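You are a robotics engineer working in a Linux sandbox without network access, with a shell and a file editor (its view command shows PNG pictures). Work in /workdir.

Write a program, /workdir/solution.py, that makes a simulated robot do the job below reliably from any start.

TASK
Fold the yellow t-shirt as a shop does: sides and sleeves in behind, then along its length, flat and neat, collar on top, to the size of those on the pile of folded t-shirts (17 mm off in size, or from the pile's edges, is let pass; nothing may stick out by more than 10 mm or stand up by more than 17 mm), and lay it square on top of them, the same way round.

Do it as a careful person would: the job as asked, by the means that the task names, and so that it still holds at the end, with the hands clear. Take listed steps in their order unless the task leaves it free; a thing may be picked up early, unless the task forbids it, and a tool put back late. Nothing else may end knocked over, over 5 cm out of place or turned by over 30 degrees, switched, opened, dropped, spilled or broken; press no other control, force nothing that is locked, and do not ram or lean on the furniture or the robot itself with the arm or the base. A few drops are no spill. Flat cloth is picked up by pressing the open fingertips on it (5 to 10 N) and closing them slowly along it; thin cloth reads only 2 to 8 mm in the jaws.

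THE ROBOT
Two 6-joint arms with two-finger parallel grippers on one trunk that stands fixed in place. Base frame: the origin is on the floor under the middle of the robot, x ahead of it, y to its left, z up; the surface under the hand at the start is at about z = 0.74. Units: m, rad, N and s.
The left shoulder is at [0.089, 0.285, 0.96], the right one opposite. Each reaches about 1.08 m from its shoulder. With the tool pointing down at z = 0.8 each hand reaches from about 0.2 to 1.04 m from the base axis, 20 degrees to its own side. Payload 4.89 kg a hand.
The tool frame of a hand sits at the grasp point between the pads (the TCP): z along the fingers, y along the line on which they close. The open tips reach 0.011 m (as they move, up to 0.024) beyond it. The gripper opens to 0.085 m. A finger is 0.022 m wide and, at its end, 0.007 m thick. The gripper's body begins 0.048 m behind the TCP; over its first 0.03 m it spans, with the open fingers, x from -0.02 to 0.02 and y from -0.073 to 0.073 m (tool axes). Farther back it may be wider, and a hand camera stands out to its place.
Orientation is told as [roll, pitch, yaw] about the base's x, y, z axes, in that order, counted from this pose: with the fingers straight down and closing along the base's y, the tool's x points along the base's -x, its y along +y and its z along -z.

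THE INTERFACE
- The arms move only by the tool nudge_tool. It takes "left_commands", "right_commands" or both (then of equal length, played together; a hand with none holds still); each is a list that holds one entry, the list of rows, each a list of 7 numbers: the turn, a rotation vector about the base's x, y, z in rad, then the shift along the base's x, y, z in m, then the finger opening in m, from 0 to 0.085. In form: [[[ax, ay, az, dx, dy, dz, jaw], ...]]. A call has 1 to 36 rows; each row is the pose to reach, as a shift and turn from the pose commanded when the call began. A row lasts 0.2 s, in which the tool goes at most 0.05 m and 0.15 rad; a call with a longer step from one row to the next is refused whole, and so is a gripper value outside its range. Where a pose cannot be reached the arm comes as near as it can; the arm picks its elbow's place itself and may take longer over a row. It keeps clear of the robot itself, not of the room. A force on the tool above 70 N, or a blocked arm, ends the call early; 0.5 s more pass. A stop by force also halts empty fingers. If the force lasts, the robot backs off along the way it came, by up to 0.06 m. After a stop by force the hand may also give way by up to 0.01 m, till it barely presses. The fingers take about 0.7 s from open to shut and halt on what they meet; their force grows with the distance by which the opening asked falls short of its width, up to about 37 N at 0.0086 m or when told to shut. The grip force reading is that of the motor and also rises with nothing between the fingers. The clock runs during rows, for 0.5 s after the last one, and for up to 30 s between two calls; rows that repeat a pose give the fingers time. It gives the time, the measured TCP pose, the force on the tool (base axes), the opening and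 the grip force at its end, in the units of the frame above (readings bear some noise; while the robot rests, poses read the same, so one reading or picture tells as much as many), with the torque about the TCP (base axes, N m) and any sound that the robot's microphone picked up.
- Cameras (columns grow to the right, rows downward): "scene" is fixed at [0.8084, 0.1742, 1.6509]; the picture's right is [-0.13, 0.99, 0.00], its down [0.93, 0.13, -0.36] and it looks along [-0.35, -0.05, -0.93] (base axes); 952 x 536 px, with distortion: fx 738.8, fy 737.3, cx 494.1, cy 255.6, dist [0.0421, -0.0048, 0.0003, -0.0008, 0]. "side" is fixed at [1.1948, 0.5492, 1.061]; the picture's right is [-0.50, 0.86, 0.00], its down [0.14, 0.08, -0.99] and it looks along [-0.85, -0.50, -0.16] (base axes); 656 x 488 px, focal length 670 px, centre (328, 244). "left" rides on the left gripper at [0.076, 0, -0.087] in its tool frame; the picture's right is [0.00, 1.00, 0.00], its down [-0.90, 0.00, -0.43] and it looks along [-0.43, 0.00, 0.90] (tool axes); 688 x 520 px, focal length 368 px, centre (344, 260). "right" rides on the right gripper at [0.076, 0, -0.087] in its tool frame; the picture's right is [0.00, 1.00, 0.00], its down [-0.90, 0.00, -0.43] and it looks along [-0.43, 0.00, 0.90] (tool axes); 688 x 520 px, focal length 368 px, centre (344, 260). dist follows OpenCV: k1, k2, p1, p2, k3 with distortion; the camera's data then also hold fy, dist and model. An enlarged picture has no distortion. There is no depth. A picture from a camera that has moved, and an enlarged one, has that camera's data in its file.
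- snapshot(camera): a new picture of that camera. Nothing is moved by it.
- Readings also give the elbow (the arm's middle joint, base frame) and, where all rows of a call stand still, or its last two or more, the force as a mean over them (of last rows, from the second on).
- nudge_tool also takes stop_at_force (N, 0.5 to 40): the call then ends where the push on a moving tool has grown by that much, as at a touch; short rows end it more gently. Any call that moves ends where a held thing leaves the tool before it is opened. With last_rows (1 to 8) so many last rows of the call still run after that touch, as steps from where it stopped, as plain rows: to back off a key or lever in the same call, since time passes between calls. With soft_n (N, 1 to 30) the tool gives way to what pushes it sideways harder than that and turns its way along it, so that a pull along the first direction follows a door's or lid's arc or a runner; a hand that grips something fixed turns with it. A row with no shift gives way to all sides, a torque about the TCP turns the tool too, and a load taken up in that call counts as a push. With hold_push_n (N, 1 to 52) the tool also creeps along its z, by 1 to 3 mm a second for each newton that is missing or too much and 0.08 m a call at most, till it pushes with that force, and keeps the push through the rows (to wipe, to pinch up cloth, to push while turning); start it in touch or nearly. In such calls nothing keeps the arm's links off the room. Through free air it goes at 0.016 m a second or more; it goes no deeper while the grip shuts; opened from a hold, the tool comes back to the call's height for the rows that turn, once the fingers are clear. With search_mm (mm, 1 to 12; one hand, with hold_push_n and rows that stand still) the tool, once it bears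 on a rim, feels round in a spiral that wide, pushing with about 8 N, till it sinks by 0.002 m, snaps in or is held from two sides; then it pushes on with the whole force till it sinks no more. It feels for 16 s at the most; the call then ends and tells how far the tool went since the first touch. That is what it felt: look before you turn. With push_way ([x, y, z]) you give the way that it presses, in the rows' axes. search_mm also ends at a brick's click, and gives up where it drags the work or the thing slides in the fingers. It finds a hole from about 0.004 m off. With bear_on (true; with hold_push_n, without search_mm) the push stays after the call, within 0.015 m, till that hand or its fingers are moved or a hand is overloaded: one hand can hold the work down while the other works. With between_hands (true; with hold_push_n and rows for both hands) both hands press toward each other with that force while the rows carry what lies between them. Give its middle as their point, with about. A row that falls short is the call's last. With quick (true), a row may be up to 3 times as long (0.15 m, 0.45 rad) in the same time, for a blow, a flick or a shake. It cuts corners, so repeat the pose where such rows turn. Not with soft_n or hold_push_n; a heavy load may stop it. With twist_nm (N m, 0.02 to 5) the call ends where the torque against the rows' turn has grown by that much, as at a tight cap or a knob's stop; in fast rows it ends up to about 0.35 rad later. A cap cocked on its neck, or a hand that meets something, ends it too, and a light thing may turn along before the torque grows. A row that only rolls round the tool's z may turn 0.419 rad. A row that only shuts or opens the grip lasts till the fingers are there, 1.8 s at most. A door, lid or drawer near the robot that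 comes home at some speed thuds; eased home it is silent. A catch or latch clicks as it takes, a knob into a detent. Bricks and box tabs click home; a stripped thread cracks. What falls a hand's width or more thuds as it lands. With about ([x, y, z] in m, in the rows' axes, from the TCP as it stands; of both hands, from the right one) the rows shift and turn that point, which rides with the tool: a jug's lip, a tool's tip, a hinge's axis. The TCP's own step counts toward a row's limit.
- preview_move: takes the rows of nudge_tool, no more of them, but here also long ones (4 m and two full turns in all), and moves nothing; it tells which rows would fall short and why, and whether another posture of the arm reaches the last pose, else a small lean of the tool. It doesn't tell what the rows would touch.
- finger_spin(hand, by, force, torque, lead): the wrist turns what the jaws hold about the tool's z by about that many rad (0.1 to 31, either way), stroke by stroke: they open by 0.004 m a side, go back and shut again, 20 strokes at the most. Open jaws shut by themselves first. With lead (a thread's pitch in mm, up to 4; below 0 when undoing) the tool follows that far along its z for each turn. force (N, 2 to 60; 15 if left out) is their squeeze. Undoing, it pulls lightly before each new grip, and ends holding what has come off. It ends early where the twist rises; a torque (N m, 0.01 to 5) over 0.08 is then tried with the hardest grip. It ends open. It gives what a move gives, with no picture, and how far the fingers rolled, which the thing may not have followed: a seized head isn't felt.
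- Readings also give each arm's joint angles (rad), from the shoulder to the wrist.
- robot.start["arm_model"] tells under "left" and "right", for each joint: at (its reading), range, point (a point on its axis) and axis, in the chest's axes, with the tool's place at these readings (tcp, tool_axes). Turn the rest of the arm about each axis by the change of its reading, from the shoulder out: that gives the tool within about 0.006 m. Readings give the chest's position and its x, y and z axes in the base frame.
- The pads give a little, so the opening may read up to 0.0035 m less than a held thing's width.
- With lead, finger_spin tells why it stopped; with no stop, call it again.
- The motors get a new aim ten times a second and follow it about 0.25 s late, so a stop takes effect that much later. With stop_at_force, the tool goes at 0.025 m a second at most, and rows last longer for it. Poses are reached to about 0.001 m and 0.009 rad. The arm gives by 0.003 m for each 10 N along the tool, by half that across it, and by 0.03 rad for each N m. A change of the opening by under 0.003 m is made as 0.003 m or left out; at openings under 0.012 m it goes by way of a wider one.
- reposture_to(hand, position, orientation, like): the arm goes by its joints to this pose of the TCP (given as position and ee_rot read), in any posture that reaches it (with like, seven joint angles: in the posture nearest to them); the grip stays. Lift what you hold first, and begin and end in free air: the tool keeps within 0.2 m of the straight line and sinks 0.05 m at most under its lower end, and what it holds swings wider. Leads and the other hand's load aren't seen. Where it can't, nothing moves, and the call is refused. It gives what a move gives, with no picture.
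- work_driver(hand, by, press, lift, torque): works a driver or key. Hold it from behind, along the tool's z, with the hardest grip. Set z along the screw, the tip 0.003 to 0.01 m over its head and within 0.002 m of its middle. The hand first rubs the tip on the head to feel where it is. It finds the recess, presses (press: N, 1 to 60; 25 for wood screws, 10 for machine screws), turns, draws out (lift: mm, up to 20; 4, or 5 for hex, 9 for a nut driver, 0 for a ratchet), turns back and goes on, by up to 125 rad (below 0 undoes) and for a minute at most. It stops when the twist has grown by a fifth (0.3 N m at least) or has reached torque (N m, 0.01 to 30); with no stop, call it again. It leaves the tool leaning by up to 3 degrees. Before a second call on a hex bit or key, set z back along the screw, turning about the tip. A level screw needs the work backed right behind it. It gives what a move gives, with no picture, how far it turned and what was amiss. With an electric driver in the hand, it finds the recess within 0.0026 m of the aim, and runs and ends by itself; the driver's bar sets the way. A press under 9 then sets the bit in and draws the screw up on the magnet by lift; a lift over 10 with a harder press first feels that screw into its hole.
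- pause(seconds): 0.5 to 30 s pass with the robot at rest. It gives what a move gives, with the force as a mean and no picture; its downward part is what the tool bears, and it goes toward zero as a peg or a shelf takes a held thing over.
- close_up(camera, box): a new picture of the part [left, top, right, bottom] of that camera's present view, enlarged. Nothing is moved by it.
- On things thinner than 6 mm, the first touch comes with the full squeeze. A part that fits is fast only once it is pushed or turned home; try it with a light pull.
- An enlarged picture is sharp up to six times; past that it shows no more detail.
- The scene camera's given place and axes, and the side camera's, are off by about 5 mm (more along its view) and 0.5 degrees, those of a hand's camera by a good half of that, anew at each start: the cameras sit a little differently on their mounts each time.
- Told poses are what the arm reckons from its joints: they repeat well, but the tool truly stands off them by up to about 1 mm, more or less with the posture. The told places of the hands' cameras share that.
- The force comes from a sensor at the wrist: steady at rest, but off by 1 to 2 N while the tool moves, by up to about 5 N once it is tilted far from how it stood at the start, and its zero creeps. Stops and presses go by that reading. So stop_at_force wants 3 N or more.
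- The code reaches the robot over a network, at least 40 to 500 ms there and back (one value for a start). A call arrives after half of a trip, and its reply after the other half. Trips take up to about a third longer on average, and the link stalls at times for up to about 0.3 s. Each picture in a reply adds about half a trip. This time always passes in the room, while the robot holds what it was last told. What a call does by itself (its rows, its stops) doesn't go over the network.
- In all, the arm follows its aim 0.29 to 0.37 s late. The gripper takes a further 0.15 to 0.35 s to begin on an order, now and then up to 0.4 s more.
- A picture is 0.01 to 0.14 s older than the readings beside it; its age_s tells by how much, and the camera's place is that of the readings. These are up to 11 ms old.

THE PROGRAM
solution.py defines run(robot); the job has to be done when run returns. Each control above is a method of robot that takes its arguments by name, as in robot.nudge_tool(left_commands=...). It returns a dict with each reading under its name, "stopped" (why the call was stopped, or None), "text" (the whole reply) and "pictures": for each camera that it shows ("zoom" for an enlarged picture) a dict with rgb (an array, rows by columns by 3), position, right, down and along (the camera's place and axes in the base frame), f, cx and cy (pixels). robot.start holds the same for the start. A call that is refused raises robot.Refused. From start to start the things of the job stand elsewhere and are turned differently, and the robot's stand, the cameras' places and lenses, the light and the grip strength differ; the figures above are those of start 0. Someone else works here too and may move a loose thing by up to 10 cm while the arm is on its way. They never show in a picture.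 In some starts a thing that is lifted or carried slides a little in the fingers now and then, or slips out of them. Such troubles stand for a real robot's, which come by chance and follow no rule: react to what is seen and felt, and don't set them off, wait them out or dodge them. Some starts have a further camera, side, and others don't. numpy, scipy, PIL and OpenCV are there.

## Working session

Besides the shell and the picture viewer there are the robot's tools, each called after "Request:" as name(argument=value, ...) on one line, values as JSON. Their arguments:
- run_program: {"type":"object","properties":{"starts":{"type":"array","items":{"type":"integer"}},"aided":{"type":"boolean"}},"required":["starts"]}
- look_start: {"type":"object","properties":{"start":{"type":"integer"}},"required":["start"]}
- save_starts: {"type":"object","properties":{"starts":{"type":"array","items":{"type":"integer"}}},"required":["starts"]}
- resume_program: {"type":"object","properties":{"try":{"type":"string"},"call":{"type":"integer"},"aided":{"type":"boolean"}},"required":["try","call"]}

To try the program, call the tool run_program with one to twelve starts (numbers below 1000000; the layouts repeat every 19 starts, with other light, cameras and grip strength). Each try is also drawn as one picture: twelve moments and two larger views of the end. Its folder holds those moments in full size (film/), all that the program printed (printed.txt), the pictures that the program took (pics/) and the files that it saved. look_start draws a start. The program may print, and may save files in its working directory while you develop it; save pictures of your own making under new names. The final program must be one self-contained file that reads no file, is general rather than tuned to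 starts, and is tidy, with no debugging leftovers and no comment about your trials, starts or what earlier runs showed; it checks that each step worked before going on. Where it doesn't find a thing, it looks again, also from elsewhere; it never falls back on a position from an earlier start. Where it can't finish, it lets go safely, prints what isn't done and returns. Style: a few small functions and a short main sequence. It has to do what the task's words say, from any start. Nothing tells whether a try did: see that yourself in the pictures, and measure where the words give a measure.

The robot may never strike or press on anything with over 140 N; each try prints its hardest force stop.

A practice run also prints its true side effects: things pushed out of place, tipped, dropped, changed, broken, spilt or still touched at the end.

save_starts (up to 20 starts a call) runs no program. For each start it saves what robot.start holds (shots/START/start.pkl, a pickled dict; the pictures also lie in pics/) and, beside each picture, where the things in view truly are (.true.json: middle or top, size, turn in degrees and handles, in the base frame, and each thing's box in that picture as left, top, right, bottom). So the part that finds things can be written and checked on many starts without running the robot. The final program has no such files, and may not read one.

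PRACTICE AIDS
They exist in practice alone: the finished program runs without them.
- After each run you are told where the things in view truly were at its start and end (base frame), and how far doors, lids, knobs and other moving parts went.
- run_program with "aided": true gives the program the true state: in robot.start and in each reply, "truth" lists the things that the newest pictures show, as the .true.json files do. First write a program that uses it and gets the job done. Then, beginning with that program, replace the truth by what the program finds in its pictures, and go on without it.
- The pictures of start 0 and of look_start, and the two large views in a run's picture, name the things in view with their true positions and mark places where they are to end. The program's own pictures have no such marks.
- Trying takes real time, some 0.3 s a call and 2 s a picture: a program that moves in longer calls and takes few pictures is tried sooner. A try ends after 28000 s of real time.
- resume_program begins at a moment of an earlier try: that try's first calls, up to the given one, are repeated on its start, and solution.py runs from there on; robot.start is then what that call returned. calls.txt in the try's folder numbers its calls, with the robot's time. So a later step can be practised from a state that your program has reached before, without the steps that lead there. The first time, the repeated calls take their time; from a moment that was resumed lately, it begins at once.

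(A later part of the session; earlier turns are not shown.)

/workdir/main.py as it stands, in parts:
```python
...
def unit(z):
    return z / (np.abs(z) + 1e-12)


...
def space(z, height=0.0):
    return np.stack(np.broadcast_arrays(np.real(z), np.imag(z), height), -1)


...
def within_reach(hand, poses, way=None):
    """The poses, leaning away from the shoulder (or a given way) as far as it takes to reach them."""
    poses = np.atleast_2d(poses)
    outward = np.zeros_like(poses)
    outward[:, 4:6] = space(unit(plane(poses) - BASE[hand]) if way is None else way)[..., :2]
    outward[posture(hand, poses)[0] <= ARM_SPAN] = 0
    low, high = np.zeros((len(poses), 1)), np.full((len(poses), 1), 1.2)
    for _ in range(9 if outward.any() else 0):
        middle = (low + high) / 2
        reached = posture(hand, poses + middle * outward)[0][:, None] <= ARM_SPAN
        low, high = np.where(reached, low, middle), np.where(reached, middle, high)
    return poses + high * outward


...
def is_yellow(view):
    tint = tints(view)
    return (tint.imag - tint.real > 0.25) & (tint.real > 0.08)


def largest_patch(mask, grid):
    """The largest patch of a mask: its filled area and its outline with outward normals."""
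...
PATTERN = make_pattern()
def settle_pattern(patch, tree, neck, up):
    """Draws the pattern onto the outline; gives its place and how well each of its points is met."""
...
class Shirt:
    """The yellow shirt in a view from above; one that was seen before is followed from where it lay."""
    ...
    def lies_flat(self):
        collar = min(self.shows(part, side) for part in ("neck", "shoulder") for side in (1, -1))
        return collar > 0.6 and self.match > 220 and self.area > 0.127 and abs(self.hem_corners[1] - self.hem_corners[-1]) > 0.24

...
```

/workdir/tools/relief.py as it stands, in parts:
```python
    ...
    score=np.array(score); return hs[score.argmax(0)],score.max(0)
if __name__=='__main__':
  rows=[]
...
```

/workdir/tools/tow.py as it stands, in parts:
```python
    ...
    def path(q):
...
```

View /workdir/viz/a.jpg

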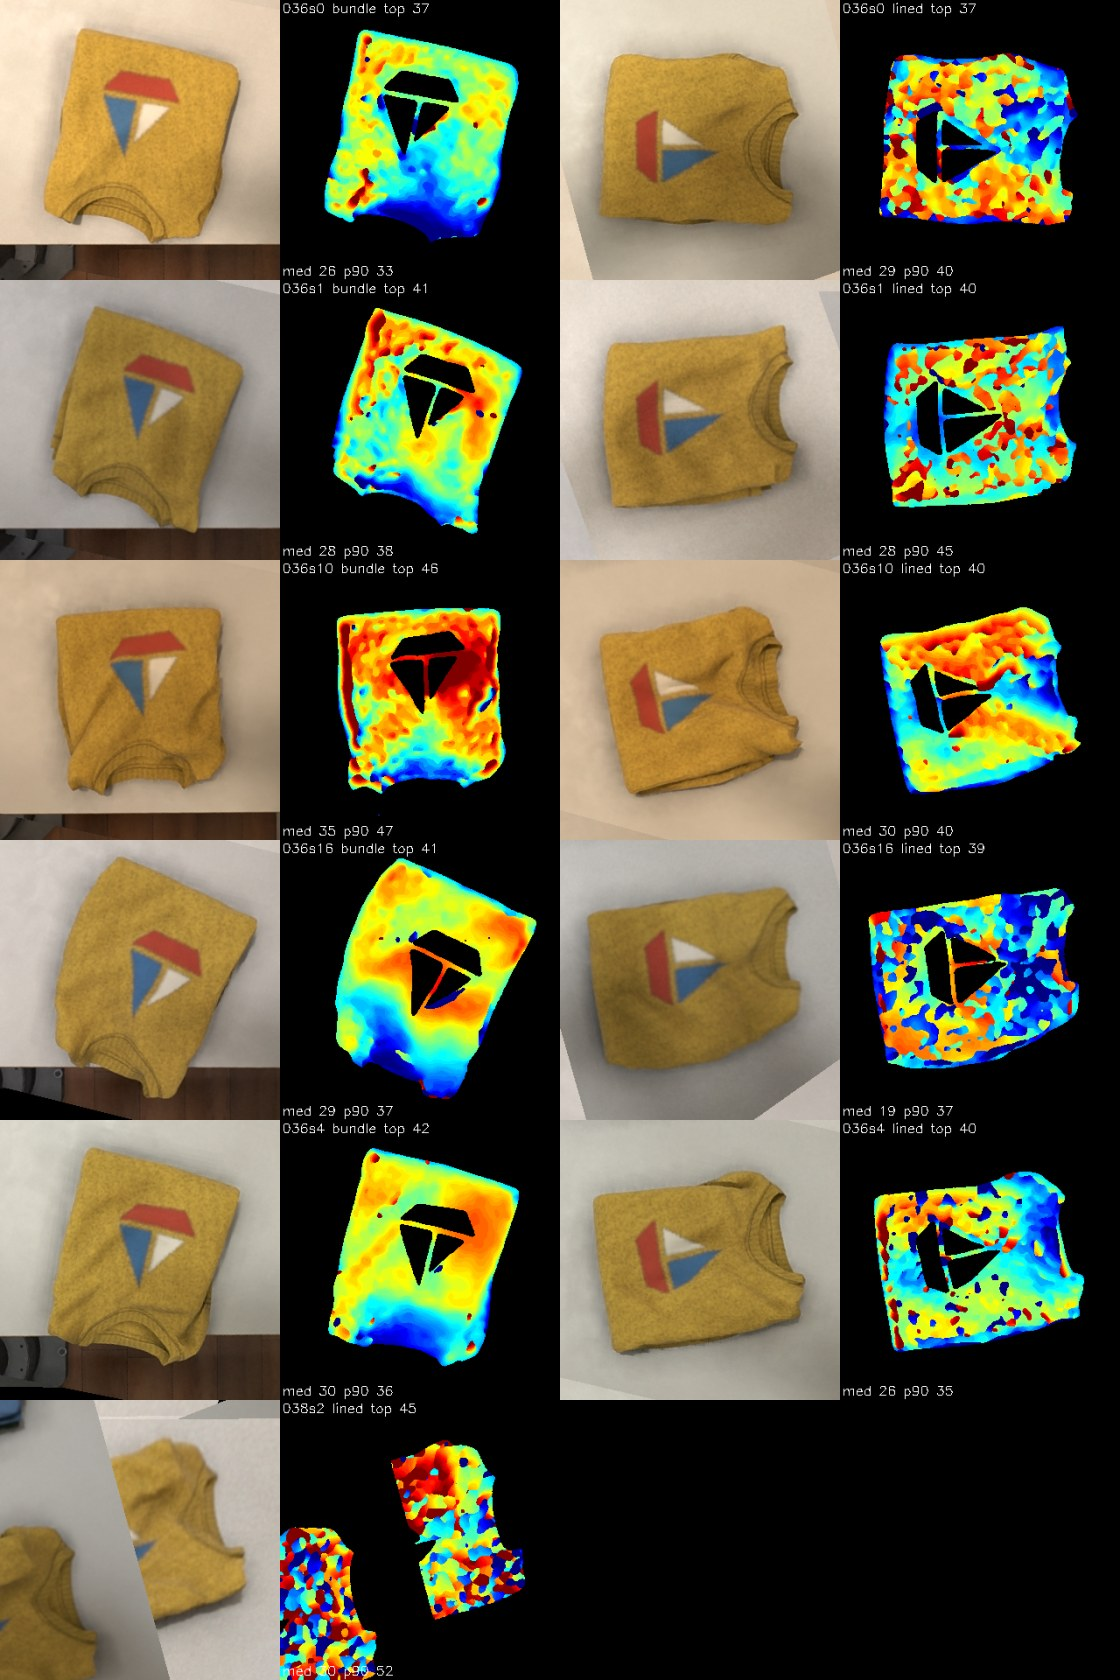

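```bash
cd /workdir && cat > /tmp/m1.py <<'EOF'
import sys,glob,pickle; sys.path.insert(0,'/workdir')
import main; from main import *
def load(f):
    png,g0,d0,d1,area,face,K=pickle.load(open(f,'rb')); view=cv2.imdecode(png,1)
    grid=g0+np.add.outer(np.arange(view.shape[0])*d0,np.arange(view.shape[1])*d1); return view,grid,area,face,K
def collar(patch,neck,up):
    w=PATTERN.weight.copy(); PATTERN.weight=w*np.isin(PATTERN.part,('neck','shoulder'))*(abs(PATTERN.points.imag)<.1)
    r=settle_pattern(patch,cKDTree(space(patch.points)),neck,up); sc=[r[2][(PATTERN.weight>0)&(PATTERN.side==s)].mean() for s in (1,-1)]; PATTERN.weight=w
    return r[0],r[1],sc
if __name__=='__main__':
  ims=[]
  for f in sorted(glob.glob('/tmp/ds/*.pkl')):
    view,grid,area,face,K=load(f)
    if face or area<.125: continue
    patch=largest_patch(is_yellow(view),grid); s=Shirt(view,grid,patch)
    neck,up,sc=collar(patch,s.neck,s.up); hem=sum(s.hem_corners.values())/2; ax=unit(neck-hem); z=(patch.points-neck)/ax
    wid=[np.ptp(z.imag[abs(z.real-x)<.004]) for x in (-.25,-.33)]
    cuff=(z.imag.max(),-z.imag.min()); hl=np.degrees(np.angle((s.hem_corners[1]-s.hem_corners[-1])/(1j*ax)))
    print(f[8:-4],'%s m%3.0f a%.3f collar %.2f %.2f skew %4.1f hemskew %4.1f len %.3f hem %.3f wid %.3f %.3f cuff %.3f %.3f'%('ok' if s.lies_flat() else '--',s.match,s.area,*sc,np.degrees(np.angle(up/ax)),hl,abs(neck-hem),abs(s.hem_corners[1]-s.hem_corners[-1]),*wid,*cuff))
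    g=neck+ax*np.add.outer(np.arange(.03,-.47,-.002),1j*np.arange(.27,-.27,-.002))
    rows,cols=(((g-grid[0,0])/(e-grid[0,0])).real.astype(np.float32) for e in (grid[1,0],grid[0,1]))
    im=cv2.remap(cv2.GaussianBlur(view,(0,0),.7),cols,rows,1)[...,::-1].copy(); cv2.putText(im,f[8:-4].replace('_start','s'),(2,245),0,.5,(0,0,255),1); ims.append(im)
  ims+=[ims[0]*0]*(-len(ims)%7)
  cv2.imwrite('/workdir/viz/a.jpg',np.vstack([np.hstack(ims[i:i+7]) for i in range(0,len(ims),7)]))
EOF
python3 /tmp/m1.py
```

```text
026_start10_03 -- m238 a0.135 collar 0.97 0.96 skew  3.0 hemskew  1.2 len 0.423 hem 0.302 wid 0.308 0.306 cuff 0.189 0.213
026_start10_05 ok m308 a0.141 collar 0.96 0.98 skew  1.6 hemskew -0.8 len 0.426 hem 0.303 wid 0.311 0.313 cuff 0.237 0.230
026_start12_03 ok m263 a0.136 collar 0.88 0.87 skew  0.9 hemskew -1.8 len 0.411 hem 0.297 wid 0.299 0.295 cuff 0.244 0.206
026_start13_03 ok m276 a0.138 collar 0.94 0.85 skew  0.4 hemskew -0.5 len 0.421 hem 0.288 wid 0.298 0.298 cuff 0.248 0.210
026_start13_13 -- m223 a0.128 collar 0.77 0.80 skew  1.7 hemskew  3.1 len 0.399 hem 0.280 wid 0.309 0.306 cuff 0.191 0.217
026_start13_15 ok m306 a0.144 collar 0.93 0.96 skew -0.7 hemskew -3.0 len 0.427 hem 0.301 wid 0.314 0.315 cuff 0.241 0.237
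026_start2_03 ok m260 a0.135 collar 0.84 0.74 skew  0.7 hemskew  1.2 len 0.417 hem 0.297 wid 0.303 0.305 cuff 0.192 0.238
026_start3_03 ok m323 a0.140 collar 0.95 0.99 skew  0.4 hemskew  1.6 len 0.424 hem 0.295 wid 0.306 0.305 cuff 0.245 0.230
026_start4_03 ok m270 a0.134 collar 0.87 0.87 skew  1.9 hemskew  3.1 len 0.418 hem 0.285 wid 0.301 0.302 cuff 0.243 0.203
027_start13_03 ok m271 a0.138 collar 0.94 0.84 skew -1.1 hemskew  0.5 len 0.420 hem 0.269 wid 0.299 0.295 cuff 0.248 0.214
027_start21_03 -- m231 a0.138 collar 0.79 0.83 skew  2.5 hemskew  1.4 len 0.420 hem 0.302 wid 0.300 0.303 cuff 0.234 0.208
027_start21_05 ok m239 a0.137 collar 0.84 0.84 skew  2.4 hemskew  6.4 len 0.408 hem 0.293 wid 0.302 0.299 cuff 0.235 0.217
027_start2_03 -- m249 a0.138 collar 0.78 0.93 skew  3.6 hemskew -0.3 len 0.418 hem 0.302 wid 0.308 0.309 cuff 0.225 0.221
027_start2_05 ok m265 a0.140 collar 0.91 0.93 skew  2.7 hemskew -1.7 len 0.419 hem 0.291 wid 0.311 0.308 cuff 0.227 0.246
027_start3_03 -- m264 a0.133 collar 0.76 0.83 skew  0.4 hemskew  0.8 len 0.403 hem 0.305 wid 0.295 0.302 cuff 0.232 0.235
027_start3_05 ok m275 a0.139 collar 0.96 0.96 skew  4.8 hemskew  5.7 len 0.415 hem 0.287 wid 0.305 0.300 cuff 0.235 0.244
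027_start6_06 ok m266 a0.147 collar 0.94 0.80 skew -0.1 hemskew  1.9 len 0.435 hem 0.305 wid 0.323 0.316 cuff 0.254 0.217
036_start0_03 -- m265 a0.135 collar 0.87 0.71 skew -4.0 hemskew -2.4 len 0.405 hem 0.300 wid 0.297 0.303 cuff 0.224 0.237
036_start0_05 ok m309 a0.139 collar 0.89 0.88 skew  0.5 hemskew -1.7 len 0.415 hem 0.291 wid 0.310 0.315 cuff 0.239 0.228
036_start10_03 -- m261 a0.136 collar 0.95 0.88 skew -1.4 hemskew  1.9 len 0.412 hem 0.294 wid 0.300 0.302 cuff 0.236 0.231
036_start10_05 -- m246 a0.137 collar 0.68 0.60 skew -11.5 hemskew  4.0 len 0.408 hem 0.299 wid 0.303 0.307 cuff 0.257 0.225
036_start10_07 ok m265 a0.132 collar 0.95 0.92 skew -3.0 hemskew -4.9 len 0.405 hem 0.297 wid 0.304 0.300 cuff 0.203 0.231
036_start14_03 -- m226 a0.135 collar 0.61 0.59 skew  3.4 hemskew  1.7 len 0.406 hem 0.262 wid 0.291 0.294 cuff 0.225 0.252
036_start14_05 -- m204 a0.137 collar 0.94 0.50 skew -5.0 hemskew -1.8 len 0.417 hem 0.277 wid 0.301 0.301 cuff 0.208 0.233
036_start14_07 -- m229 a0.136 collar 0.91 0.92 skew  5.8 hemskew  0.6 len 0.418 hem 0.300 wid 0.304 0.306 cuff 0.218 0.205
036_start14_09 -- m223 a0.137 collar 0.74 0.84 skew  2.4 hemskew  1.9 len 0.412 hem 0.289 wid 0.306 0.309 cuff 0.228 0.205
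036_start14_11 -- m262 a0.138 collar 0.85 0.87 skew  1.8 hemskew  1.1 len 0.413 hem 0.292 wid 0.306 0.306 cuff 0.238 0.234
036_start14_13 -- m228 a0.135 collar 0.84 0.81 skew  3.3 hemskew  3.5 len 0.415 hem 0.304 wid 0.303 0.306 cuff 0.228 0.192
036_start16_03 -- m220 a0.138 collar 0.90 0.63 skew -1.4 hemskew  0.8 len 0.417 hem 0.283 wid 0.294 0.300 cuff 0.228 0.240
036_start16_10 -- m276 a0.139 collar 0.90 0.56 skew -2.9 hemskew -8.3 len 0.404 hem 0.305 wid 0.308 0.285 cuff 0.235 0.242
036_start16_14 ok m268 a0.134 collar 0.90 0.92 skew  4.0 hemskew -5.1 len 0.412 hem 0.311 wid 0.319 0.322 cuff 0.208 0.253
036_start1_03 -- m257 a0.136 collar 0.86 0.69 skew -1.2 hemskew  2.7 len 0.411 hem 0.306 wid 0.301 0.305 cuff 0.236 0.231
036_start1_05 ok m296 a0.139 collar 0.94 0.94 skew  3.3 hemskew  2.0 len 0.421 hem 0.297 wid 0.304 0.305 cuff 0.227 0.248
036_start4_03 -- m221 a0.133 collar 0.87 0.63 skew  0.9 hemskew -2.0 len 0.403 hem 0.291 wid 0.287 0.298 cuff 0.230 0.219
036_start4_05 -- m226 a0.134 collar 0.84 0.70 skew  4.9 hemskew  4.2 len 0.409 hem 0.289 wid 0.302 0.303 cuff 0.233 0.205
036_start4_07 ok m253 a0.137 collar 0.92 0.92 skew  1.5 hemskew -0.0 len 0.418 hem 0.307 wid 0.304 0.312 cuff 0.205 0.205
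```

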